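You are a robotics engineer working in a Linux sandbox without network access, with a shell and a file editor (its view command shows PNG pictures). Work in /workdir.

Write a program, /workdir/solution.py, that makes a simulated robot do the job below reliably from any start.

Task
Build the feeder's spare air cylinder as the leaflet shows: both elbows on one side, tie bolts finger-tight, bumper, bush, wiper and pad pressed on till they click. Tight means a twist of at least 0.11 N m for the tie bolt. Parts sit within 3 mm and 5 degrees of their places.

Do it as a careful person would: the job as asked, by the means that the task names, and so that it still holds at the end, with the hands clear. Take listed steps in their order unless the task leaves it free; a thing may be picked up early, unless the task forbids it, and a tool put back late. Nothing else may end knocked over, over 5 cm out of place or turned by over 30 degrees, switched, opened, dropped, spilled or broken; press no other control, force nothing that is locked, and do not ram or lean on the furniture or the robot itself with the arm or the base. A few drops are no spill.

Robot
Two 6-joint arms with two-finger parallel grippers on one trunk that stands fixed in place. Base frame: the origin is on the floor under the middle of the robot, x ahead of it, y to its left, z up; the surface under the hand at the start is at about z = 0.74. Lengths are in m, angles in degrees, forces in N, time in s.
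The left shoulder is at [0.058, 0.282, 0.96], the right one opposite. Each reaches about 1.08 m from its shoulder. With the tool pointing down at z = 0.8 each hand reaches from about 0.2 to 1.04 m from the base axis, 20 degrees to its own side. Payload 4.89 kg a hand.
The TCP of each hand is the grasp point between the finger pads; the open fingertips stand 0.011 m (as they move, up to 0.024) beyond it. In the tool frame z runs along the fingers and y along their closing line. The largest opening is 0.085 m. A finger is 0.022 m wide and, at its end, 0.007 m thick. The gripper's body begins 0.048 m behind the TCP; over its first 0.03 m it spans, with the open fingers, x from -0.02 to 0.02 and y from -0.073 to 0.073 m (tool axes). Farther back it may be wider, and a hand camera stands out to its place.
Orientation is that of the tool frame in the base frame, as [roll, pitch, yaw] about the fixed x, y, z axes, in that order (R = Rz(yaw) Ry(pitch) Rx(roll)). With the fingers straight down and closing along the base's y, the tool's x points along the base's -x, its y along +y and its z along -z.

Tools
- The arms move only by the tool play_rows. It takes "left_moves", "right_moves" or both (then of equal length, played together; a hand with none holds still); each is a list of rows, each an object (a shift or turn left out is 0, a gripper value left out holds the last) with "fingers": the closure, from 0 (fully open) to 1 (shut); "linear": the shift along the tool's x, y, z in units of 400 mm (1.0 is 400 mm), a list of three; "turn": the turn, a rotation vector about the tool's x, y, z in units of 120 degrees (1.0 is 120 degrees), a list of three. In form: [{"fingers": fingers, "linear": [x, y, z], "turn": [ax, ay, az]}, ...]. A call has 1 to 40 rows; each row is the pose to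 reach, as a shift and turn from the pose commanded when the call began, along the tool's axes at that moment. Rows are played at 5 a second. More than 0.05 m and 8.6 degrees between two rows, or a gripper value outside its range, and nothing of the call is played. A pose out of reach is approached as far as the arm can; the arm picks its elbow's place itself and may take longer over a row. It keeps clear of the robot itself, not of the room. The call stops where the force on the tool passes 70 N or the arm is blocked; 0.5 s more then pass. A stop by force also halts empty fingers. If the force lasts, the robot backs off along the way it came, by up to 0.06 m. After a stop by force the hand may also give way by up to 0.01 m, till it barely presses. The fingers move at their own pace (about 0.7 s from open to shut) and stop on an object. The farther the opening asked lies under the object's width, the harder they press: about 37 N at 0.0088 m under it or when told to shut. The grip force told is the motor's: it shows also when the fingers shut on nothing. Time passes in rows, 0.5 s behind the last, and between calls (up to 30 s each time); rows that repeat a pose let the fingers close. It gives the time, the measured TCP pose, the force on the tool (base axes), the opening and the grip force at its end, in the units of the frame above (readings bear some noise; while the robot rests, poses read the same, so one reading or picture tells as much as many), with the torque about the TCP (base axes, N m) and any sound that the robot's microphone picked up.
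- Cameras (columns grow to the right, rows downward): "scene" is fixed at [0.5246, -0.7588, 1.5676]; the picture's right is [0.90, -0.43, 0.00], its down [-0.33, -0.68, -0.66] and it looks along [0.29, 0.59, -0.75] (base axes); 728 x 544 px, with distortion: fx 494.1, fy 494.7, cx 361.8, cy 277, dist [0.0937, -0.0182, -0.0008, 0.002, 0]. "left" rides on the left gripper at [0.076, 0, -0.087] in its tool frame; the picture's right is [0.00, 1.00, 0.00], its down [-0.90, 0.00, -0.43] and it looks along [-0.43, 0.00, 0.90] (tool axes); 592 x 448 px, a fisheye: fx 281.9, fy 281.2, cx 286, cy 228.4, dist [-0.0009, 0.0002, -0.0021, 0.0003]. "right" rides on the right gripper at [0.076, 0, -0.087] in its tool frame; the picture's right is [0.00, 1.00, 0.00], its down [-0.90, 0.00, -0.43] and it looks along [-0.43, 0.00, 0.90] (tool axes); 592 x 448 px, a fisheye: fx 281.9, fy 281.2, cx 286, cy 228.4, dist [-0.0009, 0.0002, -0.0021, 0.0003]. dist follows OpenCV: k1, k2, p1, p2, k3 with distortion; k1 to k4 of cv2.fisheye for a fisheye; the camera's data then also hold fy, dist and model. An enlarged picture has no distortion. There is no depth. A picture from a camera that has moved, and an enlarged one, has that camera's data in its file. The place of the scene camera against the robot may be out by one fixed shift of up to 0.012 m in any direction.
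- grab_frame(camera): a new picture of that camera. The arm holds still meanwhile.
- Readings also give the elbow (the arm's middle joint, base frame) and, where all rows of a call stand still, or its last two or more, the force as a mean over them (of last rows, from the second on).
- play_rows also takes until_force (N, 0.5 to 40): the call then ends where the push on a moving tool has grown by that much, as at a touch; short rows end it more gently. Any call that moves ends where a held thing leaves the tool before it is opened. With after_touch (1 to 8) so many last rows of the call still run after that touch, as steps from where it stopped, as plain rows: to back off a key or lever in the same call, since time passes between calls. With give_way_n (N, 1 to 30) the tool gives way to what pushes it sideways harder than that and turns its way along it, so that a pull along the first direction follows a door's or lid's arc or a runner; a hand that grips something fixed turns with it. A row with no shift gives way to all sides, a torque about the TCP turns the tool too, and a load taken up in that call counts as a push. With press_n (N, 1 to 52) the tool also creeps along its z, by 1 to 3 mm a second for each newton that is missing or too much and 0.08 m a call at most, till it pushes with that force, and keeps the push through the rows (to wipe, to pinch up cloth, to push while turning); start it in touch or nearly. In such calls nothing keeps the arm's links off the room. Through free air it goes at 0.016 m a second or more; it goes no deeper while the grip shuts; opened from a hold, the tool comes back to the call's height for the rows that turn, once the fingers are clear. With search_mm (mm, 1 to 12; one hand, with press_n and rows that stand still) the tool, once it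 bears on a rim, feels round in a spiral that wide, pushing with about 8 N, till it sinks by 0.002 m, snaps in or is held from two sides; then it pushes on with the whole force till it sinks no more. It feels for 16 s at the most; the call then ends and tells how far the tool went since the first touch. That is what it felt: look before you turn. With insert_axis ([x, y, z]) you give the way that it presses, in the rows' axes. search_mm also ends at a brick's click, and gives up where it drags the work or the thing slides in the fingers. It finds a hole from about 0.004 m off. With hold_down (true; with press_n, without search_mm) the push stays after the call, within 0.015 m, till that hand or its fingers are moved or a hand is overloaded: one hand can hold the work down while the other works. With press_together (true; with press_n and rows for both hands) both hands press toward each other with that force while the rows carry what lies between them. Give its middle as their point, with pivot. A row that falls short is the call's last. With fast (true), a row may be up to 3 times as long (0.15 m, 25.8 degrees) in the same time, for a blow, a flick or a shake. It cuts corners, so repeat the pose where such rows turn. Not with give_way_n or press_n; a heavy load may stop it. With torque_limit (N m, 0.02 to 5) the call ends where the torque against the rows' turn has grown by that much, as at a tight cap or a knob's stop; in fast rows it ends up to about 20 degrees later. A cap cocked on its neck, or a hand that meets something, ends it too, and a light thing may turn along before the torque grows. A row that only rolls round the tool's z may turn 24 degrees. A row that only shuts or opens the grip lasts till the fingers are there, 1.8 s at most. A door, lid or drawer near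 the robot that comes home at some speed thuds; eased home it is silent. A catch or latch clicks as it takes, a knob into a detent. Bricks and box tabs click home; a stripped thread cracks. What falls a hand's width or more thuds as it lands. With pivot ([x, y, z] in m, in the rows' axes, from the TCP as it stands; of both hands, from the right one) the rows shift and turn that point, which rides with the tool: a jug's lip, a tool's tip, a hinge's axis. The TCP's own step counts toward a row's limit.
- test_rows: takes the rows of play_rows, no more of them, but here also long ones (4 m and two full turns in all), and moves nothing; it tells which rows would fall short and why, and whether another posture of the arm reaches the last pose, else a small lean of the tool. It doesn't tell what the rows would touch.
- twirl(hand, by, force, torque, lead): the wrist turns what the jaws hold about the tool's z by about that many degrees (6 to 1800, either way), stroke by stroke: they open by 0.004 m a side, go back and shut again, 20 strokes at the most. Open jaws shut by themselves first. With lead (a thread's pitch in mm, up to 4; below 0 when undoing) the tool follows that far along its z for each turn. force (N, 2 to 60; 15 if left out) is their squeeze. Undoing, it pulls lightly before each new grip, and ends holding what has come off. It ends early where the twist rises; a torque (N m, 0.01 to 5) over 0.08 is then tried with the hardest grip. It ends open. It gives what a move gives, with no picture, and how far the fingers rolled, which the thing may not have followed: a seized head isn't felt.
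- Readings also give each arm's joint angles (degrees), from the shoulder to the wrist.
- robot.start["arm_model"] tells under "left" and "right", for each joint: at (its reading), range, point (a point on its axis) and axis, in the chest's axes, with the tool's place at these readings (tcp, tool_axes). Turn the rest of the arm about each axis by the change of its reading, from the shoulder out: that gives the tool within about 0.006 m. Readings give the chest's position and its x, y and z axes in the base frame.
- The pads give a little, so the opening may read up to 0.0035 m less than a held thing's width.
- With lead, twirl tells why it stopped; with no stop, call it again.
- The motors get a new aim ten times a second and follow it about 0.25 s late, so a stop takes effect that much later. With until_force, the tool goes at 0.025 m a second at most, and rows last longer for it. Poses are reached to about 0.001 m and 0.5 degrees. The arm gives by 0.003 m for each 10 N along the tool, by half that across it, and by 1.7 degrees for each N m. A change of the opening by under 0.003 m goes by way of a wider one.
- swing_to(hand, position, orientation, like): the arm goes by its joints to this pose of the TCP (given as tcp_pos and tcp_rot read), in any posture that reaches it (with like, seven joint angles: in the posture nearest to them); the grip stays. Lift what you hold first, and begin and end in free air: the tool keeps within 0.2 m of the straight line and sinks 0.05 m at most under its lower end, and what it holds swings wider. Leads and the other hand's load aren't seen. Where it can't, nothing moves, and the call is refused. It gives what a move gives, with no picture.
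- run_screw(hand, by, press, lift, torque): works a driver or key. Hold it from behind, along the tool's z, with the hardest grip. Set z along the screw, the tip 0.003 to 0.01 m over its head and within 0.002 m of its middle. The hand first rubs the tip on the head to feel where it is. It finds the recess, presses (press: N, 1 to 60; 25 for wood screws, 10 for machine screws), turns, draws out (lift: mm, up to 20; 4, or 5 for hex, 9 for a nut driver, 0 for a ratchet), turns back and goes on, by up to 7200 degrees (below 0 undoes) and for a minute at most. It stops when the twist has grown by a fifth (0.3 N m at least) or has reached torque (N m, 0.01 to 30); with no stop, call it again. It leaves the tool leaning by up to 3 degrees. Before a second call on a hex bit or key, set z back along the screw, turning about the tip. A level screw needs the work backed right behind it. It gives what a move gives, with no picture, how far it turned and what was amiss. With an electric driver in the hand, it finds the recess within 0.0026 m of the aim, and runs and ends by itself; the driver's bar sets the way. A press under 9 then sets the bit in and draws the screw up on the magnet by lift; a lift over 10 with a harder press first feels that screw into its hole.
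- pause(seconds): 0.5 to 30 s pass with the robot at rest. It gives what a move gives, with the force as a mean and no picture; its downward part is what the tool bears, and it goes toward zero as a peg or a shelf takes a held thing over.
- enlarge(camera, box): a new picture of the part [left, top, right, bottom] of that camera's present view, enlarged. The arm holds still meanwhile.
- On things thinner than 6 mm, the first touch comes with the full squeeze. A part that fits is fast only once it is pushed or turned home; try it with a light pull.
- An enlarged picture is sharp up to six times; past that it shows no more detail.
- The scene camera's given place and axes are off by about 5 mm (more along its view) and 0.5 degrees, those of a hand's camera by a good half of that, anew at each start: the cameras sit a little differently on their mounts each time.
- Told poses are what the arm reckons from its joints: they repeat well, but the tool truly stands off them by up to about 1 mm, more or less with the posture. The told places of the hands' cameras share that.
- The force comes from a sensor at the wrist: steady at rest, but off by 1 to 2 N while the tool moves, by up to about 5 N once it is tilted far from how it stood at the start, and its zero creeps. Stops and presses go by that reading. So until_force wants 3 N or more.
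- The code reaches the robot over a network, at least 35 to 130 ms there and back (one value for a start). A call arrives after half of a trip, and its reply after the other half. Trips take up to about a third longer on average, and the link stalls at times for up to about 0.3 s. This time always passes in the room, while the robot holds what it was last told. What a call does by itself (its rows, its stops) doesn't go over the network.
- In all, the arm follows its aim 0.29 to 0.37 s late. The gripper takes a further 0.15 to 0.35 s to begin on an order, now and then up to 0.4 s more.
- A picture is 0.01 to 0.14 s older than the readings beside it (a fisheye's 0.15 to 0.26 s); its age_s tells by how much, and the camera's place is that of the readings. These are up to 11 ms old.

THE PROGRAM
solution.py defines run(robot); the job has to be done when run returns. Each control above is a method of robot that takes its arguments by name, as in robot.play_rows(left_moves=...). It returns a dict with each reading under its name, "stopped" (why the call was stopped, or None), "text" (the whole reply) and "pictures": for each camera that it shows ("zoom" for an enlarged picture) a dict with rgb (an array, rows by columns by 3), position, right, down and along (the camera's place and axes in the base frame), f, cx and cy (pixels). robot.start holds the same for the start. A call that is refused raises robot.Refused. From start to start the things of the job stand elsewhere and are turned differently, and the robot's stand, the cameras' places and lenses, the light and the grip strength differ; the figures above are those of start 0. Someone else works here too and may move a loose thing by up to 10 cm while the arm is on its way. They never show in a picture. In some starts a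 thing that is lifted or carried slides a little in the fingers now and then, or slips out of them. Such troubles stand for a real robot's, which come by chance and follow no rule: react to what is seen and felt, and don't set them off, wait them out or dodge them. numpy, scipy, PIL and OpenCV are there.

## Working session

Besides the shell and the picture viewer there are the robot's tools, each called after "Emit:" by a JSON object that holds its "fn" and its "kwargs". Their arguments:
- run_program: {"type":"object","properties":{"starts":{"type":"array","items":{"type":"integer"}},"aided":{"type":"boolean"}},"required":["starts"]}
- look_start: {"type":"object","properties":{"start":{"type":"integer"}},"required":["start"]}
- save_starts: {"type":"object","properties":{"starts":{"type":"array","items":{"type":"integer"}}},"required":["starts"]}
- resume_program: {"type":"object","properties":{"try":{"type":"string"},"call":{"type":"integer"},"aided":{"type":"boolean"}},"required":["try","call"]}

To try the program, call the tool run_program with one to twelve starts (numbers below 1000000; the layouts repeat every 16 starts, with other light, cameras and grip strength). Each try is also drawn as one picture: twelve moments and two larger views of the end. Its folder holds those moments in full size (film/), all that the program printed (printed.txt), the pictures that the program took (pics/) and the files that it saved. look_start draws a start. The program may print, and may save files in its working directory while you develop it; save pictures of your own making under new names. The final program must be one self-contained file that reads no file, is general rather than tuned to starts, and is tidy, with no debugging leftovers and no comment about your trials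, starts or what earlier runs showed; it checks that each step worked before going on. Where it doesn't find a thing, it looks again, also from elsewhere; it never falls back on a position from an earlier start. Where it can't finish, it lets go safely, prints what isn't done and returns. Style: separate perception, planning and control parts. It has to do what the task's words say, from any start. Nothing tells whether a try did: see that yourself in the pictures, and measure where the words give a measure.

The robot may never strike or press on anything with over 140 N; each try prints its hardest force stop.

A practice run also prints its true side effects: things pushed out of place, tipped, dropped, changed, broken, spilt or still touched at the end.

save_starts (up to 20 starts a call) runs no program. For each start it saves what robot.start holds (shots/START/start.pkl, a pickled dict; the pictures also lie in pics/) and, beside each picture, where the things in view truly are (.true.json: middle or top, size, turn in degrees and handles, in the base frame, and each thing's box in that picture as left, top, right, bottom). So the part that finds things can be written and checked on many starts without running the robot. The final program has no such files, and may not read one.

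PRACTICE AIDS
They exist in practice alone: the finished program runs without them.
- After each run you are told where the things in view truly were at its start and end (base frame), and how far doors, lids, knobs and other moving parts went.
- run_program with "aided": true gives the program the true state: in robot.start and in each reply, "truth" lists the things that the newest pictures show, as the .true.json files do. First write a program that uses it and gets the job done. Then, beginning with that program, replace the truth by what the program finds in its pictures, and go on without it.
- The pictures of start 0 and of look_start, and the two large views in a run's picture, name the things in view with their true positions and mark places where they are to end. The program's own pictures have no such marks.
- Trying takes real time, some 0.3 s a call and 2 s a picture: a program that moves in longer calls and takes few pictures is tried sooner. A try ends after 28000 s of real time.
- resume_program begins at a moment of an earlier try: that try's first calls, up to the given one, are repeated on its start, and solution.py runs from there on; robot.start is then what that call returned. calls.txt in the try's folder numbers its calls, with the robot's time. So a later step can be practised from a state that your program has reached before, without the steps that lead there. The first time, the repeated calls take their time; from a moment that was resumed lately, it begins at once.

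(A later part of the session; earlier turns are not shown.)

```bash
cd /workdir/dev; cat d_fit.py d2_eyes.py
```

```text
# ======================================================================================
# Perception
# ======================================================================================

class Camera:
    """The lens of a picture, put at a frame whose axes are right, down and along."""

    def __init__(self, picture, frame):
        self.frame = frame
        self.focal = np.array([picture["f"], picture.get("fy", picture["f"])], float)
        self.centre = np.array([picture["cx"], picture["cy"]], float)
        self.model, self.dist = picture.get("model"), picture.get("dist")
        self.size = np.array(np.shape(picture["rgb"])[1::-1])

    def project(self, points):
        local = self.frame.to_local(points)
        if self.model == "fisheye":
            r = np.linalg.norm(local[..., :2], axis=-1, keepdims=True) + 1e-12
            t = np.arctan2(r, local[..., 2:])
            flat = local[..., :2] / r * t * np.polyval(np.r_[self.dist[::-1], 1], t * t)
        else:
            flat = local[..., :2] / np.maximum(local[..., 2:], 1e-4)
            if self.dist is not None:
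                k1, k2, p1, p2, k3 = self.dist
                r2 = np.minimum((flat ** 2).sum(-1, keepdims=True), 2.0)
                skew = np.array([p2, p1])
                flat = flat * (1 + r2 * (k1 + r2 * (k2 + r2 * k3)) + 2 * (flat @ skew)[..., None]) + r2 * skew
        return self.centre + self.focal * flat

    def within(self, pixels, border=4):
        return ((pixels > border) & (pixels < self.size - 1 - border)).all(-1)


def told_frame(picture):
    axes = np.array([picture["right"], picture["down"], picture["along"]], float).T
    return Frame(np.array(picture["position"], float), Rotation.from_matrix(axes).as_matrix())


class View(Camera):
    """A picture with its camera, and the bodies (shape, frame) of the robot that hide some of it."""

    def __init__(self, picture, frame, blockers=()):
        super().__init__(picture, frame)
        self.rgb = np.asarray(picture["rgb"], np.float32)
        self.tones = cv2.GaussianBlur(np.sqrt(self.rgb + 12) * 22, (0, 0), 0.9)
        self.blockers = list(blockers)

    def sample(self, image, pixels):
        flat = np.clip(pixels, -10, 5000).reshape(len(pixels), -1, 2).astype(np.float32)
        values = cv2.remap(image, flat, None, cv2.INTER_LINEAR, borderMode=cv2.BORDER_REPLICATE)
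        return values.reshape(pixels.shape[:-1] + image.shape[2:])

    def pixels_per_metre(self, point):
        return self.focal[0] / np.linalg.norm(point - self.frame.p)

    def sees(self, points, bodies=()):
        """Which points lie in the picture with none of the bodies (shape, frame) in front."""
        seen = self.within(self.project(points))
        steps = np.r_[np.arange(0.5, 4, 0.7), np.arange(4, 30, 1.5), np.arange(30, 260, 3.0)] * MM
        towards = self.frame.p - points[seen]
        far = np.linalg.norm(towards, axis=1, keepdims=True) - 0.02
        rays = points[seen, None] + unit(towards)[:, None] * np.minimum(steps, far)[..., None]
        clear = np.ones(len(rays), bool)
        for shape, frame in list(bodies) + self.blockers:
            clear[clear] = ~shape.contains(frame.to_local(rays[clear])).any(1)
        seen[seen] = clear
        return seen


class Outline:
    """The edges of one thing that one view should show."""

    def __init__(self, view, shape, frame, others=()):
        self.view = view
        points, tangents, contour = shape.outline(frame.to_local(view.frame.p))
        seen = view.sees(frame.to_world(points), [(shape, frame)] + list(others))
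        self.points, self.tangents, self.contour = points[seen], tangents[seen], contour[seen]
        self.scale = view.pixels_per_metre(frame.to_world((self.points if seen.any() else points).mean(0)))

    def __len__(self):
        return len(self.points)

    def pixels(self, frame):
        return self.view.project(frame.to_world(self.points))

    def drawn(self, frame):
        pixels = self.pixels(frame)
        along = unit(self.view.project(frame.to_world(self.points + 1e-4 * self.tangents)) - pixels)
        return pixels, along[:, ::-1] * [1, -1]

    def crossings(self, pixels, normals, reach):
        """Edges of the picture across each point: offsets along the normal and strengths, 0 to 1."""
        steps = np.arange(-np.ceil(reach) - 2, np.ceil(reach) + 2.1, 0.5)
        across = pixels[:, None] + normals[:, None] * steps[None, :, None]
        along = (normals[:, ::-1] * [-1, 1])[:, None]
        lanes = [self.view.sample(self.view.tones, across + k * along) for k in (-2.5, -1, 1, 2.5)]
        tones = np.mean(lanes, axis=0)
        slope = np.linalg.norm(tones[:, 2:] - tones[:, :-2], axis=-1)
        askew = np.linalg.norm(lanes[2] - lanes[1], axis=-1)[:, 2:-2] / 2
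        before, here, after = slope[:, :-2], slope[:, 1:-1], slope[:, 2:]
        peak = (here >= before) & (here > after) & (here > 1.6 * askew)
        offsets = steps[2:-2] + 0.25 * (after - before) / np.maximum(2 * here - before - after, 1e-6) * peak
        contrast = np.maximum(here - 1.5, 0)
        return offsets, peak * contrast / (contrast + 3.0)

    def best_shift(self, frame, reach):
        """The shift in the picture, of reach metres at most, that lays the outline on edges."""
        pixels, normals = self.drawn(frame)
        reach = reach * self.scale
        cell = max(1.0, reach / 40, 0.25 * MM * self.scale)
        tones = cv2.GaussianBlur(self.view.tones, (0, 0), 0.6 * cell)
        gx, gy = (cv2.Sobel(tones, cv2.CV_32F, *d, scale=cell ** 0.5 / 8) for d in ((1, 0), (0, 1)))
        power = (gx * gx + gy * gy).sum(-1)
        field = np.dstack([(gx * gx - gy * gy).sum(-1), (2 * gx * gy).sum(-1)]) / (np.sqrt(power) + 3)[..., None] ** 2
        doubled = np.c_[normals[:, 0] ** 2 - normals[:, 1] ** 2, 2 * normals[:, 0] * normals[:, 1]]
        doubled *= np.where(self.contour, 1.0, 0.4)[:, None]
        grid = np.arange(-np.ceil(reach / cell), np.ceil(reach / cell) + 1) * cell
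        shifts = np.stack(np.meshgrid(grid, grid), -1).reshape(-1, 2)
        shifts = shifts[np.linalg.norm(shifts, axis=1) <= reach + cell]
        score = (self.view.sample(field, shifts[:, None] + pixels) * doubled).sum((1, 2))
        return shifts[np.argmax(score)]

    def matches(self, frame, reach, shift=0.0):
        """For each point: the nearest clear edge within about reach pixels, its normal and strength."""
        pixels, normals = self.drawn(frame)
        offsets, strength = self.crossings(pixels + shift, normals, reach)
        best = np.argmax(strength * np.exp(-(offsets / reach) ** 2 * 2), axis=1)
        rows = np.arange(len(best))
        return pixels + shift + normals * offsets[rows, best, None], normals, strength[rows, best]


@dataclass
class Fit:
    values: np.ndarray
    support: float
    points: int


def fit_edges(views, shape, frames_of, spread, reach, others=(), start=None):
    """Finds the values for which frames_of(values), one frame a view, lays the shape on the edges.

    spread tells how far from 0 each value may lie, and reach how far to search in the pictures.
    support is the share of the outline that ends on an edge.
    """
    spread = np.array(spread, float)
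    values = np.zeros(len(spread)) if start is None else np.array(start, float)
    outlines, hits = [], []
    for turn, window in enumerate(np.array([1.0, 1.0, 0.8, 0.6, 0.5, 0.4, 0.3, 0.3, 0.25]) * MM):
        frames = frames_of(values)
        if turn in (0, 1, 4):
            outlines = [Outline(view, shape, frame, others) for view, frame in zip(views, frames)]
        used = [k for k, outline in enumerate(outlines) if outline.contour.sum() >= 12]
        if not used:
            return Fit(values, 0.0, 0)
        found, widths = [], []
        for k in used:
            width = max(2.0, window * outlines[k].scale)
            shift = outlines[k].best_shift(frames[k], reach) if turn == 0 and reach else 0.0
            found.append(outlines[k].matches(frames[k], 1.5 * width, shift))
            widths.append(np.full(len(outlines[k]), width))
        targets, normals, strength = (np.concatenate(part) for part in zip(*found))
        widths = np.concatenate(widths)
        contour = np.concatenate([outlines[k].contour for k in used])
        trust = strength * np.where(contour, 1.0, 0.25)

        def misfit(trial):
            placed = frames_of(trial)
            return ((np.vstack([outlines[k].pixels(placed[k]) for k in used]) - targets) * normals).sum(1) / widths

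        error = misfit(values)
        slopes = np.array([(misfit(values + 0.01 * step) - error) / 0.01 for step in np.diag(spread)]).T
        change = np.zeros(len(spread))
        for round_ in range(5):
            left = error + slopes @ change
            weight = trust / (1 + (left / 0.4) ** 2) if round_ or turn else trust
            change = np.linalg.solve(slopes.T @ (slopes * weight[:, None]) + np.eye(len(spread)),
                                     -slopes.T @ (weight * error) - values / spread)
        values = values + change * spread
        hits = ((np.abs(error + slopes @ change) < 0.8) & (strength > 0.2))[contour]
    return Fit(values, float(np.mean(hits)), int(np.sum(hits)))


class Eyes:
    """Takes pictures with the hand cameras and measures things in them."""

    def __init__(self, robot, bench):
        self.robot, self.bench = robot, bench
        self.mounts = {hand: np.zeros(6) for hand in HANDS}

    def picture(self, arm, points):
        """An enlarged picture that takes in the points."""
        arm.wait()
        turn = arm.tool.R @ np.array([[0, 1, 0], np.cross(unit(CAMERA_LOOK), [0, 1, 0]), unit(CAMERA_LOOK)]).T
        place = arm.tool.to_world(CAMERA_PLACE)
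        camera = Camera(self.robot.start["pictures"][arm.hand], Frame(place, turn).nudged(self.mounts[arm.hand]))
        pixels = np.clip(camera.project(points), 0, camera.size)
        half = np.clip(np.ptp(pixels, axis=0).max() / 2, camera.size[0] / 12, camera.size[1] / 2)
        middle = np.clip((pixels.min(0) + pixels.max(0)) / 2, half, camera.size - half)
        box = [int(round(edge)) for edge in np.r_[middle - half, middle + half]]
        picture = self.robot.enlarge(camera=arm.hand, box=box)["pictures"]["zoom"]
        frame = Frame(place, told_frame(picture).R).nudged(self.mounts[arm.hand])
        return View(picture, frame, [(Gripper(arm.opening, 0.7 * MM), arm.tool)])

    def close_up(self, arm, shape, frame, margin=0.008, heights=(-1, 1)):
        skin = shape.skin[(shape.skin[:, 2] >= heights[0]) & (shape.skin[:, 2] <= heights[1])]
        rim = margin * np.vstack([np.eye(3), -np.eye(3)])
        return self.picture(arm, (frame.to_world(skin[::3])[:, None] + rim).reshape(-1, 3))

    def measure(self, views, shape, frame, spread, reach, others=()):
        """The thing's frame that fits the views best; spread is in mm and degrees, along its axes."""
        spread = np.r_[np.array(spread[:3]) * MM, np.radians(spread[3:])]
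        fit = fit_edges(views, shape, lambda step: [frame.nudged(step)] * len(views), spread, reach, others)
        return frame.nudged(fit.values), fit

    def calibrate(self, hand, views):
        """Finds how the camera sits on its mount, and the fixture, from views all round the fixture."""
        def fixture(values):
            return self.bench.fixture.nudged(np.r_[values[:3], 0, 0, values[3]])

        def frames_of(values):
            return [view.frame @ view.frame.nudged(values[4:]).inverse() @ fixture(values) for view in views]

        spread = [0.01, 0.01, 0.001, 0.03] + [0.003] * 3 + [0.003] * 3
        others = self.bench.bodies()[1:]
        fit = fit_edges(views, FIXTURE, frames_of, spread, 0.016, others)
        fit = fit_edges(views, FIXTURE, frames_of, spread, 0.002, others, fit.values)
        return fit.values[4:], fixture(fit.values), fit
```

```bash
cd /workdir/dev; cat e_plan.py
```

```text
# ======================================================================================
# Planning
# ======================================================================================

class ArmModel:
    """Where an arm's links lie for a tool pose, with the elbow up."""

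    def __init__(self, model, chest):
        points = np.array(model["point"]) + chest
        across, wrist_axis, roll_axis = (np.array(model["axis"][k]) for k in (1, 5, 6))

        def in_plane(v):
            return np.linalg.norm(v - (v @ across) * across)

        self.base = points[0]
        self.upper, self.fore = in_plane(points[3] - points[1]), in_plane(points[4] - points[3])
        self.offset = (points[5] - self.base) @ across
        self.wrist = abs((points[6] - points[5]) @ wrist_axis)
        self.tool = abs((np.array(model["tcp"]) + chest - points[5]) @ roll_axis)

    def posture(self, tool):
        """Spare reach, the last joint's angle and the links as (end, end, radius); None if out of reach."""
        wrist = tool.p - self.tool * tool.axis
        x, y, _ = wrist - self.base
        if np.hypot(x, y) < 0.2:
            return None
        bearing = np.arctan2(y, x) - np.arcsin(self.offset / np.hypot(x, y))
        ahead, left, _ = about_z(np.degrees(bearing)).T
        inward = left * np.sign(self.offset)
        knuckle = unit(np.cross(tool.axis, left))
        bend = wrist - self.wrist * knuckle
        end = bend - self.offset * left
        forward, rise = (end - self.base) @ ahead, end[2] - self.base[2]
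        far = np.hypot(forward, rise)
        spare = self.upper + self.fore - far
        roll = np.degrees(np.arctan2(np.cross(-knuckle, tool.R[:, 0]) @ tool.axis, -knuckle @ tool.R[:, 0]))
        if spare < 0.003 or forward < 0.16 or abs(tool.axis @ left) > 0.85 or abs(roll) > 168:
            return None
        lift = np.arctan2(rise, forward) + np.arccos((self.upper ** 2 + far ** 2 - self.fore ** 2) / (2 * self.upper * far))
        elbow = self.base + self.upper * (np.cos(lift) * ahead + np.sin(lift) * UP)
        links = [(tool.p - 0.13 * tool.axis, wrist - 0.02 * tool.axis, 0.04),
                 (wrist, bend - 0.02 * knuckle, 0.041),
                 (bend, end - 0.015 * inward, 0.042),
                 (end, elbow, 0.042),
                 (elbow + 0.02 * inward, elbow + 0.15 * inward, 0.06),
                 (elbow + 0.138 * inward, self.base + 0.138 * inward, 0.055)]
        return spare, roll, links

    def within_reach(self, tool, spare=0.008):
        """The pose, drawn level towards the middle of the arm's range as far as it has to be."""
        way = unit((tool.p - self.base) * [1, 1, 0])
        way *= -1 if np.linalg.norm((tool.p - self.base)[:2]) > 0.58 else 1
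        for pull in np.arange(0, 0.25, 0.005):
            posture = self.posture(tool.shifted(pull * way))
            if posture and posture[0] >= spare:
                return tool.shifted(pull * way)
        return None


def box_distances(points, boxes):
    gaps = np.maximum(np.maximum(boxes[:, None, :, 0] - points, points - boxes[:, None, :, 1]), 0)
    return np.sqrt((gaps ** 2).sum(-1).min(1, initial=1.0))


def line_distance(points, a, b):
    along = np.clip((points - a) @ (b - a) / ((b - a) @ (b - a)), 0, 1)
    return np.sqrt(((points - a - along[:, None] * (b - a)) ** 2).sum(1).min(initial=1.0))


HAND_FITTINGS = np.array([[(0.064, 0.099), (-0.021, 0.021), (-0.116, -0.082)],
                          [(0.03, 0.07), (-0.012, 0.012), (-0.128, -0.1)],
                          [(-0.055, -0.03), (-0.019, 0.019), (-0.121, -0.082)],
                          [(-0.034, 0.034), (-0.034, 0.034), (-0.13, -0.094)]])


class Bench:
    """What is known of the bench and of the things on it."""

    def __init__(self, height):
        self.height = height
        self.fixture = None
        self.wall = 1.0
        self.clutter = np.zeros((0, 3))
        self.places = {}
        self.fitted = []

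    def bodies(self, without=None):
        return [(FIXTURE, self.fixture)] + [(part.shape, frame) for part, frame in self.places.items() if part is not without]

    def points(self, without=None):
        return np.vstack([self.clutter] + [frame.to_world(shape.skin) for shape, frame in self.bodies(without)])

    def seat(self, part):
        x, y = BOLT_PLACES[BOLTS.index(part)] if part in BOLTS else (0, 0)
        return self.fixture @ upright(np.array([x, y, part.seat]) * MM)


@dataclass
class Grasp:
    """A way to take a part: the tool's pose, and the opening with which it comes."""
    hand: str
    tool: Frame
    opening: float
    cost: float


def grip_point(part, tilt):
    """Where the part's foot lies in the tool frame when it is held upright with that tilt."""
    sine = np.sin(np.radians(tilt))
    crossing = 0.011 * np.sin(np.radians(np.clip(2 * tilt, -90, 90)))
    rise = part.grip * MM + 0.011 * abs(sine) - crossing * sine
    return np.array([crossing, 0, fingertip(part.width * MM - 0.001)]) - rise * tool_turn(0, tilt)[2]


def tool_for(part, frame, yaw, tilt):
    """The tool's pose that holds the part where it is, with yaw and tilt in the part's own axes."""
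    if part is SEAL:
        turn = tool_turn(0, 0, tilt)
        wall = np.array([0, -0.026 * np.sign(tilt), 0.0])
        return frame @ upright([0, 0, 0], yaw) @ Frame(wall - turn[:, 2] * fingertip(0.013), turn)
    turn = frame.R @ tool_turn(yaw, tilt)
    return Frame(frame.p - turn @ grip_point(part, tilt), turn)


def between(start, goal, step=0.04, turn=7.0):
    """Poses from just after start to goal; a thing that is upright at both ends stays so."""
    first, last = tool_angles(start.R), tool_angles(goal.R)
    count = int(max(np.linalg.norm(goal.p - start.p) / step, np.linalg.norm(last - first) / turn)) + 1
    return [Frame(start.p + s * (goal.p - start.p), tool_turn(*(first + s * (last - first))))
            for s in np.arange(1, count + 1) / count]


class Planner:
    """Chooses grasps and routes that are within reach and clear of everything known."""

    YAWS = np.arange(-150, 151, 15)

    def __init__(self, start, bench):
        self.arms = {hand: ArmModel(start["arm_model"][hand], np.array(start["chest position"])) for hand in HANDS}
        self.bench = bench

    def rest(self, hand):
        base = self.arms[hand].base
        return Frame(np.array([base[0] + 0.3, 0.3 if hand == "left" else -0.48, self.bench.height + 0.36]), tool_turn(0, 0))

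    def obstacles(self, hand, without=None):
        """Points on all that this hand has to keep clear of, the other arm at rest included."""
        other = HANDS[1 - HANDS.index(hand)]
        rest = self.rest(other)
        ball = unit(box_surface(np.array([(-1.0, 1.0)] * 3), 0.8))
        links = self.arms[other].posture(rest)[2] + [(rest.p + 0.05 * UP, rest.p + 0.1 * UP, 0.09)]
        skin = [centre + radius * ball for a, b, radius in links for centre in np.linspace(a, b, 6)]
        return np.vstack([self.bench.points(without)] + skin)

    def clearance(self, hand, tool, opening, points, load=None):
        """Least gaps of the fingertips and of all the rest; negative if the pose is out of reach."""
        posture = self.arms[hand].posture(tool)
        if posture is None:
            return -1.0, -1.0
        boxes = np.vstack([Gripper(opening).boxes, HAND_FITTINGS])
        near = tool.to_local(points[((points - (tool.p - 0.05 * tool.axis)) ** 2).sum(1) < 0.16 ** 2])
        over_bench = tool.p[2] + (boxes * tool.R[2][:, None]).min(2).sum(1) - self.bench.height
        off_wall = self.bench.wall - tool.p[1] - (boxes * tool.R[1][:, None]).max(2).sum(1)
        gaps = np.min([box_distances(near, boxes), over_bench, off_wall], axis=0)
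        tips = np.isin(np.arange(len(boxes)), (0, 1, 5, 6))
        rest = [gaps[~tips].min()]
        for a, b, radius in posture[2]:
            near = points[((points > np.minimum(a, b) - 0.11) & (points < np.maximum(a, b) + 0.11)).all(1)]
            rest.append(min(line_distance(near, a, b), min(a[2], b[2]) - self.bench.height,
                            self.bench.wall - max(a[1], b[1])) - radius - 0.008)
        if load:
            shape, frame = load[0], tool @ load[1]
            local = frame.to_local(points)
            beside = np.maximum(np.hypot(local[:, 0], local[:, 1]) - shape.span, 0)
            rest.append(np.hypot(beside, np.maximum(np.abs(local[:, 2] - shape.height / 2) - shape.height / 2, 0)).min())
        return gaps[tips].min(), min(rest)

    def column_cost(self, hand, tool, opening, points, rise):
        """The cost of coming straight down to a pose from rise above it; None if that can't be done."""
        postures = [self.arms[hand].posture(tool.shifted(h * UP)) for h in (0, rise)]
        if None in postures:
            return None
        tips, rest = 1.0, 1.0
        for h in np.linspace(0, rise, int(rise / 0.04) + 2):
            gaps = self.clearance(hand, tool.shifted(h * UP), opening, points)
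            tips, rest = min(tips, gaps[0]), min(rest, gaps[1])
            if tips < 0.0015 or rest < 0.006:
                return None
        spare = min(posture[0] for posture in postures)
        return (max(0, 1 - tips / 0.005) + 3 * max(0, 1 - rest / 0.025) ** 2 + 2 * max(0, 1 - spare / 0.04) ** 2
                + 0.5 * (postures[0][1] / 150) ** 2)

    def best_column(self, hand, tools, opening, points, rise):
        costs = [(self.column_cost(hand, tool, opening, points, rise), tool) for tool in tools]
        return min((Grasp(hand, tool, opening, cost) for cost, tool in costs if cost is not None),
                   key=lambda grasp: grasp.cost, default=None)

    def taking(self, hand, part, tilt, yaws):
        frame = self.bench.places[part].shifted(UP * 0.002 * (part is SEAL))
        tools = [tool_for(part, frame, yaw, tilt) for yaw in yaws]
        rise = 0.055 if part in BOLTS else 0.035
        return self.best_column(hand, tools, 0.018 if part is SEAL else min(part.width * MM + 0.014, FULL_OPENING), self.obstacles(hand, part), rise)

    def fitting(self, hand, part, tilt):
        seat = self.bench.seat(part).shifted((0.007 if part in BOLTS else 0.014 if part is SEAL else 0.003) * UP)
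        yaws = [0] if part is CAP else self.YAWS[np.abs(self.YAWS) <= 105]
        tools = [tool_for(part, seat, yaw, tilt) for yaw in yaws]
        rise = part.mouths[0] * MM + 0.008
        return self.best_column(hand, tools, part.width * MM + 0.006, self.obstacles(hand, part), rise)

    def transfer(self, part):
        """The best pair of grasps, where the part is and at its seat; None if there is none."""
        options = []
        for rank, tilt in enumerate(part.tilts):
            for hand in HANDS:
                if options and min(option[0] for option in options) < 0.4 * rank + 1.0:
                    break
                take = self.taking(hand, part, tilt, [0] if part is CAP else self.YAWS)
                fit = take and self.fitting(hand, part, tilt)
                if fit:
                    across = max(0.0, -take.tool.p[1] * np.sign(self.arms[hand].base[1]))
                    options.append((take.cost + fit.cost + 0.4 * rank + 5 * across, take, fit))
        return min(options, key=lambda option: option[0])[1:] if options else None

    def route(self, hand, start, goal, opening, load=None):
        """Poses from start to goal: up, across and down, as low as is clear of things."""
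        points, arm = self.obstacles(hand), self.arms[hand]
        ends = [self.clearance(hand, pose, opening, points, load) for pose in (start, goal)]
        wanted = min(0.025, max(0.015, 0.9 * np.min(ends)))
        low, high = sorted([start.p[2], goal.p[2]])
        best = (-2.0, None)
        for level in np.r_[low, np.arange(high, max(high, self.bench.height + 0.46) + 0.01, 0.03)]:
            over = [pose.shifted(max(0, level - pose.p[2]) * UP) for pose in (start, goal)]
            legs = [between(start, over[0]) if level > start.p[2] else [], between(*over),
                    between(over[1], goal) if level > goal.p[2] else []]
            legs = [[arm.within_reach(pose, 0.004) for pose in leg] for leg in legs]
            path = legs[0] + legs[1] + legs[2]
            if any(pose is None for pose in path):
                continue
            gap = wanted
            for k, pose in enumerate(path):
                plumb = any(np.linalg.norm((pose.p - end.p)[:2]) < 1e-4 for end in (start, goal))
                if not plumb or len(legs[0]) - 1 <= k < len(legs[0]) + len(legs[1]):
                    gap = min(gap, *self.clearance(hand, pose, opening, points, load))
                if gap <= best[0]:
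                    break
            if not legs[0]:
                gap = min(gap, *ends[0])
            if gap >= wanted:
                return path
            best = max(best, (gap, path), key=lambda option: option[0])
        return best[1] if best[0] > 0.004 else None
```

```bash
cd /workdir/dev; cat f_ctrl.py rec.py j1.py m1.py
```

```text
# ======================================================================================
# Control
# ======================================================================================

class Trouble(Exception):
    """A step did not work."""


class Slipped(Trouble):
    """The part has left the fingers."""


class Arm:
    """Moves one hand and keeps its readings. aim is the pose that the robot was last told to hold."""

    def __init__(self, robot, hand, readings, planner):
        self.robot, self.hand, self.readings, self.planner = robot, hand, readings, planner
        self.part, self.hold = None, None
        self.aim = self.tool
        self.clicks = 0

    def call(self, control, **arguments):
        reply = getattr(self.robot, control)(**arguments)
        self.readings.update(reply)
        self.clicks += "click" in reply["text"]
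        return reply

    @property
    def tool(self):
        turn = Rotation.from_euler("xyz", self.readings[self.hand + "_tcp_rot"], degrees=True)
        return Frame(np.array(self.readings[self.hand + "_tcp_pos"]), turn.as_matrix())

    @property
    def opening(self):
        return self.readings[self.hand + "_opening"]

    @property
    def force(self):
        return np.array(self.readings[self.hand + "_force"])

    @property
    def held(self):
        """Where the held part is."""
        return self.tool @ self.hold

    def holds(self, part):
        return -0.0045 < self.opening - part.width * MM < 0.002 and self.readings[self.hand + "_finger_force"] > 3

    def track_aim(self, asked, touched):
        """The joints stick a little, so a reading near the pose asked for counts only in part."""
        tool = self.tool
        shift, turn = tool.p - asked.p, Rotation.from_matrix(tool.R @ asked.R.T)
        share = np.where((np.abs(shift) > 1.5 * MM) | (touched & (UP > 0)), 1.0, 0.25)
        turn = turn if turn.magnitude() > np.radians(1.0) else Rotation.from_rotvec(0.25 * turn.as_rotvec())
        self.aim = Frame(asked.p + share * shift, turn.as_matrix() @ asked.R)

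    def play(self, poses, **options):
        """Plays the poses as rows; tells why that stopped early, if it did."""
        for first in range(0, len(poses), 40):
            batch = poses[first:first + 40]
            steps = [self.aim.inverse() @ pose for pose in batch]
            rows = [{"linear": (step.p / 0.4).tolist(),
                     "turn": (Rotation.from_matrix(step.R).as_rotvec(degrees=True) / 120).tolist()} for step in steps]
            stopped = self.call("play_rows", **{self.hand + "_moves": rows}, **options)["stopped"]
            if stopped and "now the measured one" in stopped:
                self.aim = self.tool
            else:
                self.track_aim(batch[-1], bool(stopped) or "press_n" in options)
            if self.part and not self.holds(self.part):
                raise Slipped(f"the {self.part.name} left the fingers")
            if stopped:
                return stopped
        return None

    def glide(self, goal, step=0.02, **options):
        return self.play(between(self.aim, goal, step), **options)

    def rise(self, height, step=0.02):
        return self.glide(self.aim.shifted(height * UP), step)

    def feel(self, goal, step=0.003, force=4.5):
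        """Moves slowly towards goal; tells whether something was met on the way."""
        return self.glide(goal, step, until_force=force) is not None

    def travel(self, goal):
        load = self.part and (self.part.shape, self.hold)
        path = self.planner.route(self.hand, self.aim, goal, self.opening, load)
        if path is None:
            raise Trouble("there is no clear way for the hand")
        stopped = self.play(path + path[-1:])
        if stopped or np.linalg.norm(self.tool.p - goal.p) > 0.015:
            raise Trouble(f"the hand did not arrive ({stopped or 'out of reach'})")

    def set_opening(self, opening):
        closure = float(np.clip(1 - opening / FULL_OPENING, 0, 1))
        self.call("play_rows", **{self.hand + "_moves": [{"fingers": closure}]})

    def press(self, force, rows=6, **options):
        """Pushes straight down with that force."""
        down = (-self.aim.R[2]).tolist()
        return self.play([self.aim] * rows, press_n=force, insert_axis=down, **options)

    def wait(self):
        self.call("pause", seconds=0.5)


import pickle, base64, traceback, time
np.set_printoptions(precision=2, suppress=True, linewidth=200)
class Rec:
    """dev wrapper: logs calls and pictures"""
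    def __init__(s, robot):
        s._r = robot; s.start = robot.start; s.Refused = robot.Refused; s.last = dict(robot.start); s.n = 0; s.pics = []; s.f = open('trace.txt', 'w'); s.truth = {}
    def __getattr__(s, name):
        def f(**k):
            s.n += 1
            r = getattr(s._r, name)(**k)
            s.last.update(r)
            h = k.get('hand') or ('left' if 'left_moves' in k else 'right' if 'right_moves' in k else None)
            opt = {a: b for a, b in k.items() if not a.endswith('_moves') and a != 'insert_axis'}
            extra = [x for x in r['text'].split('\n') if not x.startswith(('left_', 'right_', 'chest', 't:', 'left joints', 'right joints'))]
            line = f"{s.n} {name} {opt}"
            if h:
                rows = k.get(h + '_moves', [])
                line += f" {h[0]} n={len(rows)} t={r['t']} {r[h+'_tcp_pos']} {r[h+'_tcp_rot']} F{r[h+'_force']} T{r[h+'_torque']} o={r[h+'_opening']} g={r[h+'_finger_force']}"
            s.f.write(line + ' ' + ' | '.join(extra) + '\n'); s.f.flush()
            for c, p in (r.get('pictures') or {}).items():
                q = dict(p); q['jpg'] = cv2.imencode('.png', np.ascontiguousarray(q.pop('rgb')))[1]
                s.pics.append(dict(q, n=s.n, cam=k.get('camera'), truth=r.get('truth'), readings={a: b for a, b in s.last.items() if a.startswith(('left_', 'right_'))}))
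            return r
        return f
    def note(s, *a):
        t = ' '.join(str(x) for x in a); print(f'[{s.n}]', t); s.f.write('## ' + t + '\n')
    def save(s):
        pickle.dump(s.pics, open('log.pkl', 'wb'))
def rel(a, b):
    d = b.inverse() @ a
    return f"d={d.p*1000} r={Rotation.from_matrix(d.R).as_rotvec(degrees=True)}"
def looking(point, far, yaw, tilt):
    R = tool_turn(yaw, tilt)
    return Frame(point - R @ (CAMERA_PLACE + far * CAMERA_LOOK), R)

CALIB = True
class Job:
    def __init__(s, robot):
        s.robot = robot; s.bench = Bench(0.74); s.planner = Planner(robot.start, s.bench); s.eyes = Eyes(robot, s.bench)
        rd = dict(robot.start)
        s.arms = {h: Arm(robot, h, rd, s.planner) for h in HANDS}
    def state(s):
        b = s.bench
        return dict(mounts=s.eyes.mounts, fixture=(b.fixture.p, b.fixture.R), wall=b.wall, clutter=b.clutter.astype(np.float32), places={p.name: (f.p, f.R) for p, f in b.places.items()}, fitted=[p.name for p in b.fitted])
    def restore(s, st):
        b = s.bench; P = {p.name: p for p in LEAFLET_ORDER}
        s.eyes.mounts = st['mounts']; b.fixture = Frame(*st['fixture']); b.wall = st['wall']; b.clutter = st['clutter']; b.places = {P[n]: Frame(*f) for n, f in st['places'].items()}; b.fitted = [P[n] for n in st['fitted']]
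    def use(s, hand):
        o = s.arms[HANDS[1 - HANDS.index(hand)]]
        if np.linalg.norm(o.tool.p - s.planner.rest(o.hand).p) > 0.02: o.travel(s.planner.rest(o.hand))
        return s.arms[hand]
    def setup(s):
        b = s.bench; note = s.robot.note
        b.fixture = upright([0.628, -0.044, 0.74]); b.wall = 0.6
        for h in HANDS: s.arms[h].play(between(s.arms[h].tool, s.planner.rest(h)))
        T = s.robot.grab_frame(camera='scene')['truth']; k = 0
        for t in T:
            c = np.array(t['centre']); c[2] = t['foot_top_z'][0]
            if t['name'] == 'tie bolt': b.places[BOLTS[k]] = upright(c); k += 1
            elif t['name'] == 'front cap': b.places[CAP] = upright(c, t['yaw'] + 90) @ upright([0.0145, 0, 0])
            elif t['name'] in ('bolt holder', 'peg board', 'piston stand'):
                z = t['size']; hh = 0.012 if t['name'] == 'peg board' else z[2]
                b.clutter = np.vstack([b.clutter, upright(c, t['yaw']).to_world(box_surface(np.array([(-z[0]/2, z[0]/2), (-z[1]/2, z[1]/2), (0, hh)]), 0.008))])
            else: b.places[[p for p in LEAFLET_ORDER if p.name == t['name']][0]] = upright(c)
        for h in (HANDS if CALIB else ()):
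            arm = s.use(h); views = []
            for yaw, tilt, far in ((0, 25, 0.36), (-70, -10, 0.3), (0, -15, 0.3), (110, -10, 0.3)):
                arm.travel(s.planner.arms[h].within_reach(looking(b.fixture.p + 0.04 * UP, far, yaw * (1 if h == 'right' else -1), tilt)))
                views.append(s.eyes.close_up(arm, FIXTURE, b.fixture, 0.016, (0.035, 1)))
            m, fx, fit = s.eyes.calibrate(h, views)
            note('calib', h, m * 1000, fx.p * 1000, fx.heading, fit.support)
            s.eyes.mounts[h] = m; b.fixture = fx
    def truth(s, *names):
        return [(t['name'], t['centre'], t['foot_top_z'], t['tilt']) for t in s.robot.last['truth'] if any(t['name'] in n for n in names)]
    def take(s, part, loose=False):
        b = s.bench; note = s.robot.note; eyes = s.eyes
        t0 = time.time(); take, fit = s.planner.transfer(part)
        if part is SEAL:
            arm = s.use('left'); f = upright(b.places[part].p, 45)
            def pose(r, z, roll=40, op=0.03):
                R = tool_turn(0, 0, roll)
                return f @ Frame(np.array([0, -r, z])*MM - R @ [0, -op/2, fingertip(op)], R)
            arm.set_opening(0.03); arm.travel(pose(34, 25)); z = -3.5
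            arm.feel(pose(34, z), 0.004)
            arm.play([pose(30,z), pose(27,z), pose(27,z), pose(26,z+2), pose(25,z+4), pose(24,z+6), pose(22,z+7), pose(20,z+7), pose(20,z+7), pose(26,z+7), pose(26,12), pose(26,25)])
            b.places[part] = f.nudged([0, 0.0065, 0, -np.radians(10), 0, 0]); loose = True
            take = s.planner.taking('left', part, 7, [0]); fit = s.planner.fitting('left', part, 7)
        note('PLAN', part.name, take.hand, tool_angles(take.tool.R), tool_angles(fit.tool.R), round(take.cost, 2), round(fit.cost, 2), round(time.time() - t0, 1))
        arm = s.use(take.hand); frame = b.places[part]; hold = take.tool.inverse() @ frame
        arm.set_opening(take.opening)
        over = s.planner.arms[arm.hand].within_reach(take.tool.shifted((part.shape.height - part.grip * MM + 0.02) * UP))
        arm.travel(over)
        v = eyes.close_up(arm, part.shape, frame)
        f, ft = eyes.measure([v], part.shape, frame, (4, 4, 3 if loose else 0.01, *([3, 3] if part in BOLTS or loose else [0.01, 0.01]), 3), 0.008, b.bodies(part))
        note(' seen', rel(f, frame), round(ft.support, 2), ft.points, s.truth(part.name))
        if part not in (CAP, SEAL): f = Frame(f.p, Rotation.align_vectors([f.axis], [UP])[0].as_matrix())
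        b.places[part] = f
        goal = f @ hold.inverse()
        arm.glide(goal.shifted((over.p[2] - goal.p[2]) * UP))
        if part is SEAL: arm.glide(goal.shifted(0.005 * UP)); arm.feel(goal.shifted(-0.006 * UP), 0.001, 3)
        elif arm.feel(goal, 0.005): note(' touched on the way down')
        arm.set_opening(0)
        note(' gripped', arm.opening, arm.force, arm.holds(part))
        assert arm.holds(part)
        hold = arm.tool.inverse() @ f
        if part is not SEAL: hold = hold.shifted([0, -hold.to_world(np.array([0, 0, part.grip * MM]))[1], 0])
        arm.part, arm.hold = part, hold
        try: arm.glide(arm.aim.shifted((0.07 if part in BOLTS else 0.03) * f.axis), 0.01)
        except Slipped:
            arm.part = None; note(' SLIPPED'); arm.set_opening(take.opening); arm.rise(0.03)
            return s.take(part, True)
        del b.places[part]
        return arm, take, fit
    def put(s, part):
        b = s.bench; note = s.robot.note; eyes = s.eyes
        arm, take, fit = s.take(part)
        seat = b.seat(part)
        if part is not CAP: seat = Frame(seat.p, about_z(tool_angles(fit.tool.R)[0] - tool_angles(arm.hold.R.T)[0]))
        first = seat.shifted((part.mouths[0] + 8) * MM * UP)
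        arm.travel(first @ arm.hold.inverse())
        v = eyes.close_up(arm, part.shape, arm.held, 0.004)
        g, ft = eyes.measure([v], part.shape, arm.held, (2, 2, 2, 3, 3, 1), 0.003, b.bodies())
        note(' in hand, free', rel(g, arm.held), round(ft.support, 2), ft.points, arm.opening, s.truth(part.name))
        t = 2 if part in (SEAL, ROD, BARREL, *BOLTS) else 0.01
        g, ft = eyes.measure([v], part.shape, arm.held, (2, 2, 0.01, t, t, 1), 0.003, b.bodies())
        note(' in hand, level', rel(g, arm.held), round(ft.support, 2), ft.points)
        if part in (SEAL, ROD, *BOLTS): arm.hold = arm.tool.inverse() @ g
        others = b.bodies() + [(part.shape, g)]
        offset = np.zeros(3)
        if ROD in b.fitted and part not in BOLTS:
            v = eyes.close_up(arm, ROD.shape, b.places[ROD], 0.006, (0.15, 1))
            r, ft = eyes.measure([v], ROD.shape, b.places[ROD], (3, 3, 3, .01, .01, 1), 0.004, [o for o in others if o[0] is not ROD.shape])
            note(' rod top free', rel(r, b.seat(ROD)), round(ft.support, 2), ft.points)
            r, ft = eyes.measure([v], ROD.shape, b.places[ROD], (3, 3, .01, .01, .01, 1), 0.004, [o for o in others if o[0] is not ROD.shape])
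            note(' rod top', rel(r, b.seat(ROD)), round(ft.support, 2), ft.points, s.truth('piston rod'))
        arm.glide(seat.shifted((part.mouths[0] + 4) * MM * UP) @ arm.hold.inverse())
        hit = arm.feel(seat.shifted(-4 * MM * UP) @ arm.hold.inverse(), 0.005, 8)
        note(' down', hit, rel(arm.held, seat), arm.force, arm.clicks)
        if hit and part is not SEAL:
            arm.press(12)
            note(' pressed', rel(arm.held, seat), arm.force, arm.clicks)
        if arm.held.p[2] - seat.p[2] > (0.012 if part in BOLTS or part is SEAL or part.clicks else 0.004):
            arm.press(12, 2, search_mm=4)
            note(' searched', rel(arm.held, seat), arm.force, arm.clicks)
            hit = arm.feel(arm.aim.shifted((seat.p[2] - 4 * MM - arm.held.p[2]) * UP), 0.005, 8)
            note(' down', hit, rel(arm.held, seat), arm.force, arm.clicks)
        if part.clicks:
            for n in (20, 30, 40):
                if arm.clicks: break
                arm.press(n)
                note(' pressed', n, rel(arm.held, seat), arm.force, arm.clicks)
            arm.clicks = 0
        b.places[part] = b.seat(part); b.fitted.append(part); arm.part = None
        arm.set_opening(part.width * MM + 0.008)
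        arm.rise((part.mouths[0] + 10) * MM if part in (RING, BUMPER, TUBE, BUSH) else 0.13 if part in (BARREL, CAP) else 0.05)
        v = eyes.close_up(arm, part.shape, seat, 0.012)
        g, ft = eyes.measure([v], part.shape, b.seat(part), (.3, .3, 3, .01, .01, 1), 0.005, b.bodies(part))
        note(' placed', rel(g, b.seat(part)), round(ft.support, 2), ft.points, s.truth(part.name, 'piston rod'))

def run(robot):
    if STATE:
        st = pickle.loads(base64.b64decode(STATE)); 
        for p in st['start']['pictures'].values(): p['rgb'] = np.zeros(p.pop('shape'), np.uint8)
        robot.start.update(st['start'])
    robot = Rec(robot)
    if STATE: robot.start.update({k: v for k, v in robot.pause(seconds=0.5).items() if k != 'pictures'}); robot.n += st['n']
    job = Job(robot)
    def dump():
        st = dict(job.state(), n=robot.n, start=dict(arm_model=robot.start['arm_model'], pictures={c: dict({k: v for k, v in p.items() if k != 'rgb'}, shape=p['rgb'].shape) for c, p in robot.start['pictures'].items()}))
        pickle.dump(st, open(f'state{robot.n}.pkl', 'wb'))
    try:
        if STATE: job.restore(st)
        else: job.setup()
        main(job, dump)
    except Exception:
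        print(traceback.format_exc())
    robot.save()
def main(job, dump):
    for part in LEAFLET_ORDER[len(job.bench.fitted):8]:
        dump(); job.put(part)
    dump()
    job.robot.grab_frame(camera='scene')
```

View /workdir/start0/pics/000_scene.png

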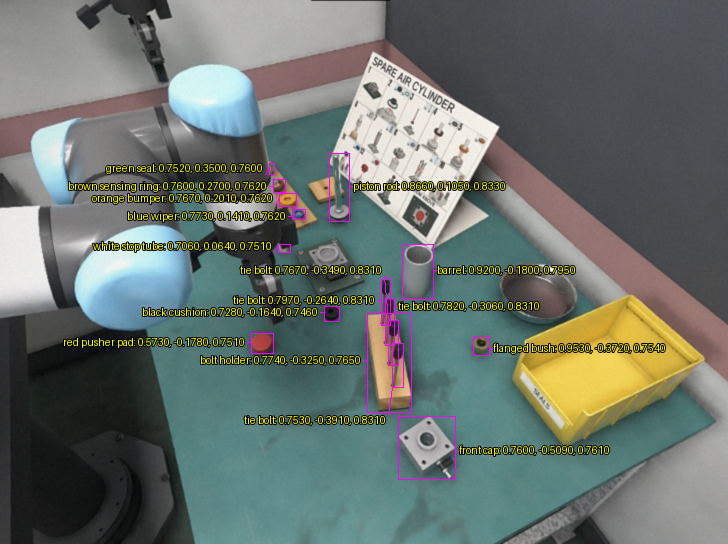

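```bash
cd /workdir; ls runs/021_start11 runs/021_start11/film pics | head -100; cat dev/show.py dev/dbg.py dev/crop.py; cat shots/11/pics/*scene*.true.json | head -c 3000
```

```text
pics:
lay0.png
lay1.png
lay2.png
lay3.png
m.png
m2.png

runs/021_start11:
calls.txt
film
film.png
log.pkl
pics
printed.txt
solution.py
state107.pkl
state130.pkl
state150.pkl
state171.pkl
state192.pkl
state29.pkl
state52.pkl
state70.pkl
state87.pkl
trace.txt

runs/021_start11/film:
00_47s.png
01_67s.png
02_79s.png
03_99s.png
04_116s.png
05_139s.png
06_155s.png
07_186s.png
08_227s.png
09_273s.png
10_306s.png
11_332s.png
import sys,pickle,cv2,numpy as np
run=sys.argv[1]; w=int(sys.argv[2]); ns=[int(a) for a in sys.argv[3:]]
L=pickle.load(open(f'/workdir/runs/{run}/log.pkl','rb'))
ims=[]
for l in L:
    if l['n'] in ns or (len(ns)==2 and ns[1]<0 and ns[0]<=l['n']<=-ns[1]):
        i=cv2.imdecode(l['jpg'],1)[...,::-1]; i=(255*(i/255.)**0.8).astype(np.uint8)
        if l['cam']!='scene': i=i[::-1,::-1]
        i=cv2.resize(i,(w,w),interpolation=cv2.INTER_AREA); cv2.putText(i,str(l['n']),(3,16),0,0.55,(0,255,255),1); ims.append(i)
cols=min(len(ims),max(1,1800//w))
while len(ims)%cols: ims.append(ims[0]*0)
cv2.imwrite('/workdir/pics/m.png',np.vstack([np.hstack(ims[i:i+cols]) for i in range(0,len(ims),cols)]))
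import pickle
np.set_printoptions(precision=3, suppress=True, linewidth=200)
def overlay(view, bodies, others=(), gamma=0.75):
    im=(255*(view.rgb[...,::-1]/255.)**gamma).astype(np.uint8).copy()
    for shape,frame in bodies:
        o=Outline(view,shape,frame,[b for b in list(bodies)+list(others) if b[1] is not frame])
        if len(o):
            for q in o.pixels(frame): cv2.circle(im,tuple(np.round(q*16).astype(int)),12,(255,0,255),-1,cv2.LINE_AA,4)
    return im
def sheet(ims, name, cols=3, w=None):
    if w: ims=[cv2.resize(i,(w,w),interpolation=cv2.INTER_AREA) for i in ims]
    ims=list(ims)
    while len(ims)%cols: ims.append(ims[0]*0)
    cv2.imwrite(name,np.vstack([np.hstack(ims[i:i+cols]) for i in range(0,len(ims),cols)]))
def hough(views, frames, rmax, z0, z1, shape=None, res=0.1):
    """edge evidence for circles (r,z) about the frame's axis"""
    rs=np.arange(2,rmax,res); zs=np.arange(z0,z1,res); a=np.linspace(0,2*np.pi,48,endpoint=False)
    tot=np.zeros((len(zs),len(rs)))
    for v,f in zip(views,frames):
        gx,gy=(cv2.Sobel(v.tones,cv2.CV_32F,*d,scale=1/8) for d in ((1,0),(0,1)))
        pw=(gx*gx+gy*gy).sum(-1)
        g=np.dstack([(gx*gx-gy*gy).sum(-1),(2*gx*gy).sum(-1),pw])
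        for i,z in enumerate(zs):
            P=np.stack([rs[:,None]*np.cos(a),rs[:,None]*np.sin(a),z+0*rs[:,None]*a],-1)*MM
            T=np.c_[-np.sin(a),np.cos(a),0*a]
            q=v.project(f.to_world(P)); t=unit(v.project(f.to_world(P+1e-4*T))-q)
            s=v.sample(g,q)
            c=(s[...,0]*(t[...,1]**2-t[...,0]**2)-s[...,1]*2*t[...,0]*t[...,1])/(s[...,2]+1e-6)
            m=np.sqrt(s[...,2])
            tot[i]+=(np.maximum(c,0)**16*m/(m+8)*v.within(q)).mean(1)
    tot/=len(views)
    pk=(tot==ndimage.maximum_filter(tot,7))
    out=sorted([(round(float(tot[i,j]),2),round(float(rs[j]),2),round(float(zs[i]),2)) for i,j in zip(*np.nonzero(pk))],reverse=True)
    return out
import pickle,cv2,numpy as np,sys,glob
ims=[]; w=int(sys.argv[1])
for r in sys.argv[2:]:
    for l in pickle.load(open(f'/workdir/runs/{r}/log.pkl','rb')):
        if l['cam']!='scene' and l.get('model')=='fisheye':
            i=cv2.imdecode(l['jpg'],1)[...,::-1][170:400,170:400][::-1,::-1]; i=cv2.resize(i,(w,w),interpolation=cv2.INTER_CUBIC); cv2.putText(i,r[4:]+' '+str(l['n']),(3,16),0,0.55,(0,255,255),1); ims.append(i)
c=min(len(ims),1800//w)
while len(ims)%c: ims.append(ims[0]*0)
cv2.imwrite('/workdir/pics/m.png',np.vstack([np.hstack(ims[i:i+c]) for i in range(0,len(ims),c)]))
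{"time_s": 0.0, "things": [{"name": "green seal", "centre": [0.635, 0.371, 0.76], "size": [0.058, 0.058, 0.005], "yaw": -94.0, "tilt": 0, "foot_top_z": [0.758, 0.763], "box": [267, 175, 293, 191]}, {"name": "black cushion", "centre": [0.488, -0.026, 0.746], "size": [0.031, 0.031, 0.012], "yaw": -112.0, "tilt": 0, "foot_top_z": [0.74, 0.752], "box": [277, 306, 294, 322]}, {"name": "piston rod", "centre": [0.748, -0.037, 0.833], "size": [0.049, 0.049, 0.187], "yaw": -94.0, "tilt": 0, "foot_top_z": [0.74, 0.927], "box": [398, 200, 423, 285]}, {"name": "brown sensing ring", "centre": [0.629, 0.291, 0.762], "size": [0.042, 0.042, 0.008], "yaw": -94.0, "tilt": 0, "foot_top_z": [0.758, 0.766], "box": [281, 194, 301, 208]}, {"name": "white stop tube", "centre": [0.513, 0.293, 0.751], "size": [0.026, 0.026, 0.022], "yaw": -148.0, "tilt": 0, "foot_top_z": [0.74, 0.762], "box": [234, 210, 248, 225]}, {"name": "barrel", "centre": [0.505, -0.117, 0.795], "size": [0.056, 0.056, 0.11], "yaw": -73.0, "tilt": 0, "foot_top_z": [0.74, 0.85], "box": [294, 289, 330, 357]}, {"name": "front cap", "centre": [0.689, -0.415, 0.761], "size": [0.066, 0.095, 0.042], "yaw": 16.0, "tilt": 0, "foot_top_z": [0.74, 0.782], "box": [458, 391, 522, 448]}, {"name": "orange bumper", "centre": [0.623, 0.221, 0.762], "size": [0.039, 0.039, 0.008], "yaw": -94.0, "tilt": 0, "foot_top_z": [0.758, 0.766], "box": [291, 211, 310, 225]}, {"name": "flanged bush", "centre": [0.603, -0.228, 0.754], "size": [0.029, 0.029, 0.029], "yaw": 31.0, "tilt": 0, "foot_top_z": [0.74, 0.769], "box": [382, 351, 400, 374]}, {"name": "blue wiper", "centre": [0.619, 0.161, 0.762], "size": [0.028, 0.028, 0.008], "yaw": -94.0, "tilt": 0, "foot_top_z": [0.758, 0.766], "box": [303, 228, 317, 240]}, {"name": "red pusher pad", "centre": [0.45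, -0.281, 0.751], "size": [0.04, 0.04, 0.022], "yaw": 6.0, "tilt": 0, "foot_top_z": [0.74, 0.762], "box": [309, 405, 334, 429]}, {"name": "tie bolt", "centre": [0.712, -0.192, 0.831], "size": [0.015, 0.015, 0.17], "yaw": -56.0, "tilt": 2, "foot_top_z": [0.746, 0.916], "box": [434, 258, 448, 318]}, {"name": "tie bolt", "centre": [0.737, -0.23, 0.831], "size": [0.015, 0.015, 0.17], "yaw": -56.0, "tilt": 2, "foot_top_z": [0.746, 0.916], "box": [457, 267, 474, 327]}, {"name": "tie bolt", "centre": [0.762, -0.267, 0.831], "size": [0.015, 0.015, 0.17], "yaw": -56.0, "tilt": 2, "foot_top_z": [0.746, 0.916], "box": [482, 276, 500, 336]}, {"name": "tie bolt", "centre": [0.787, -0.304, 0.831], "size": [0.015, 0.015, 0.17], "yaw": -56.0, "tilt": 2, "foot_top_z": [0.746, 0.916], "box": [506, 285, 527, 346]}, {"name": "peg board", "centre": [0.627, 0.271, 0.751], "size": [0.28, 0.072, 0.022], "yaw": -94.0, "tilt": 0, "foot_top_z": [0.74, 0.762], "box": [261, 175, 331, 254]}]}
```

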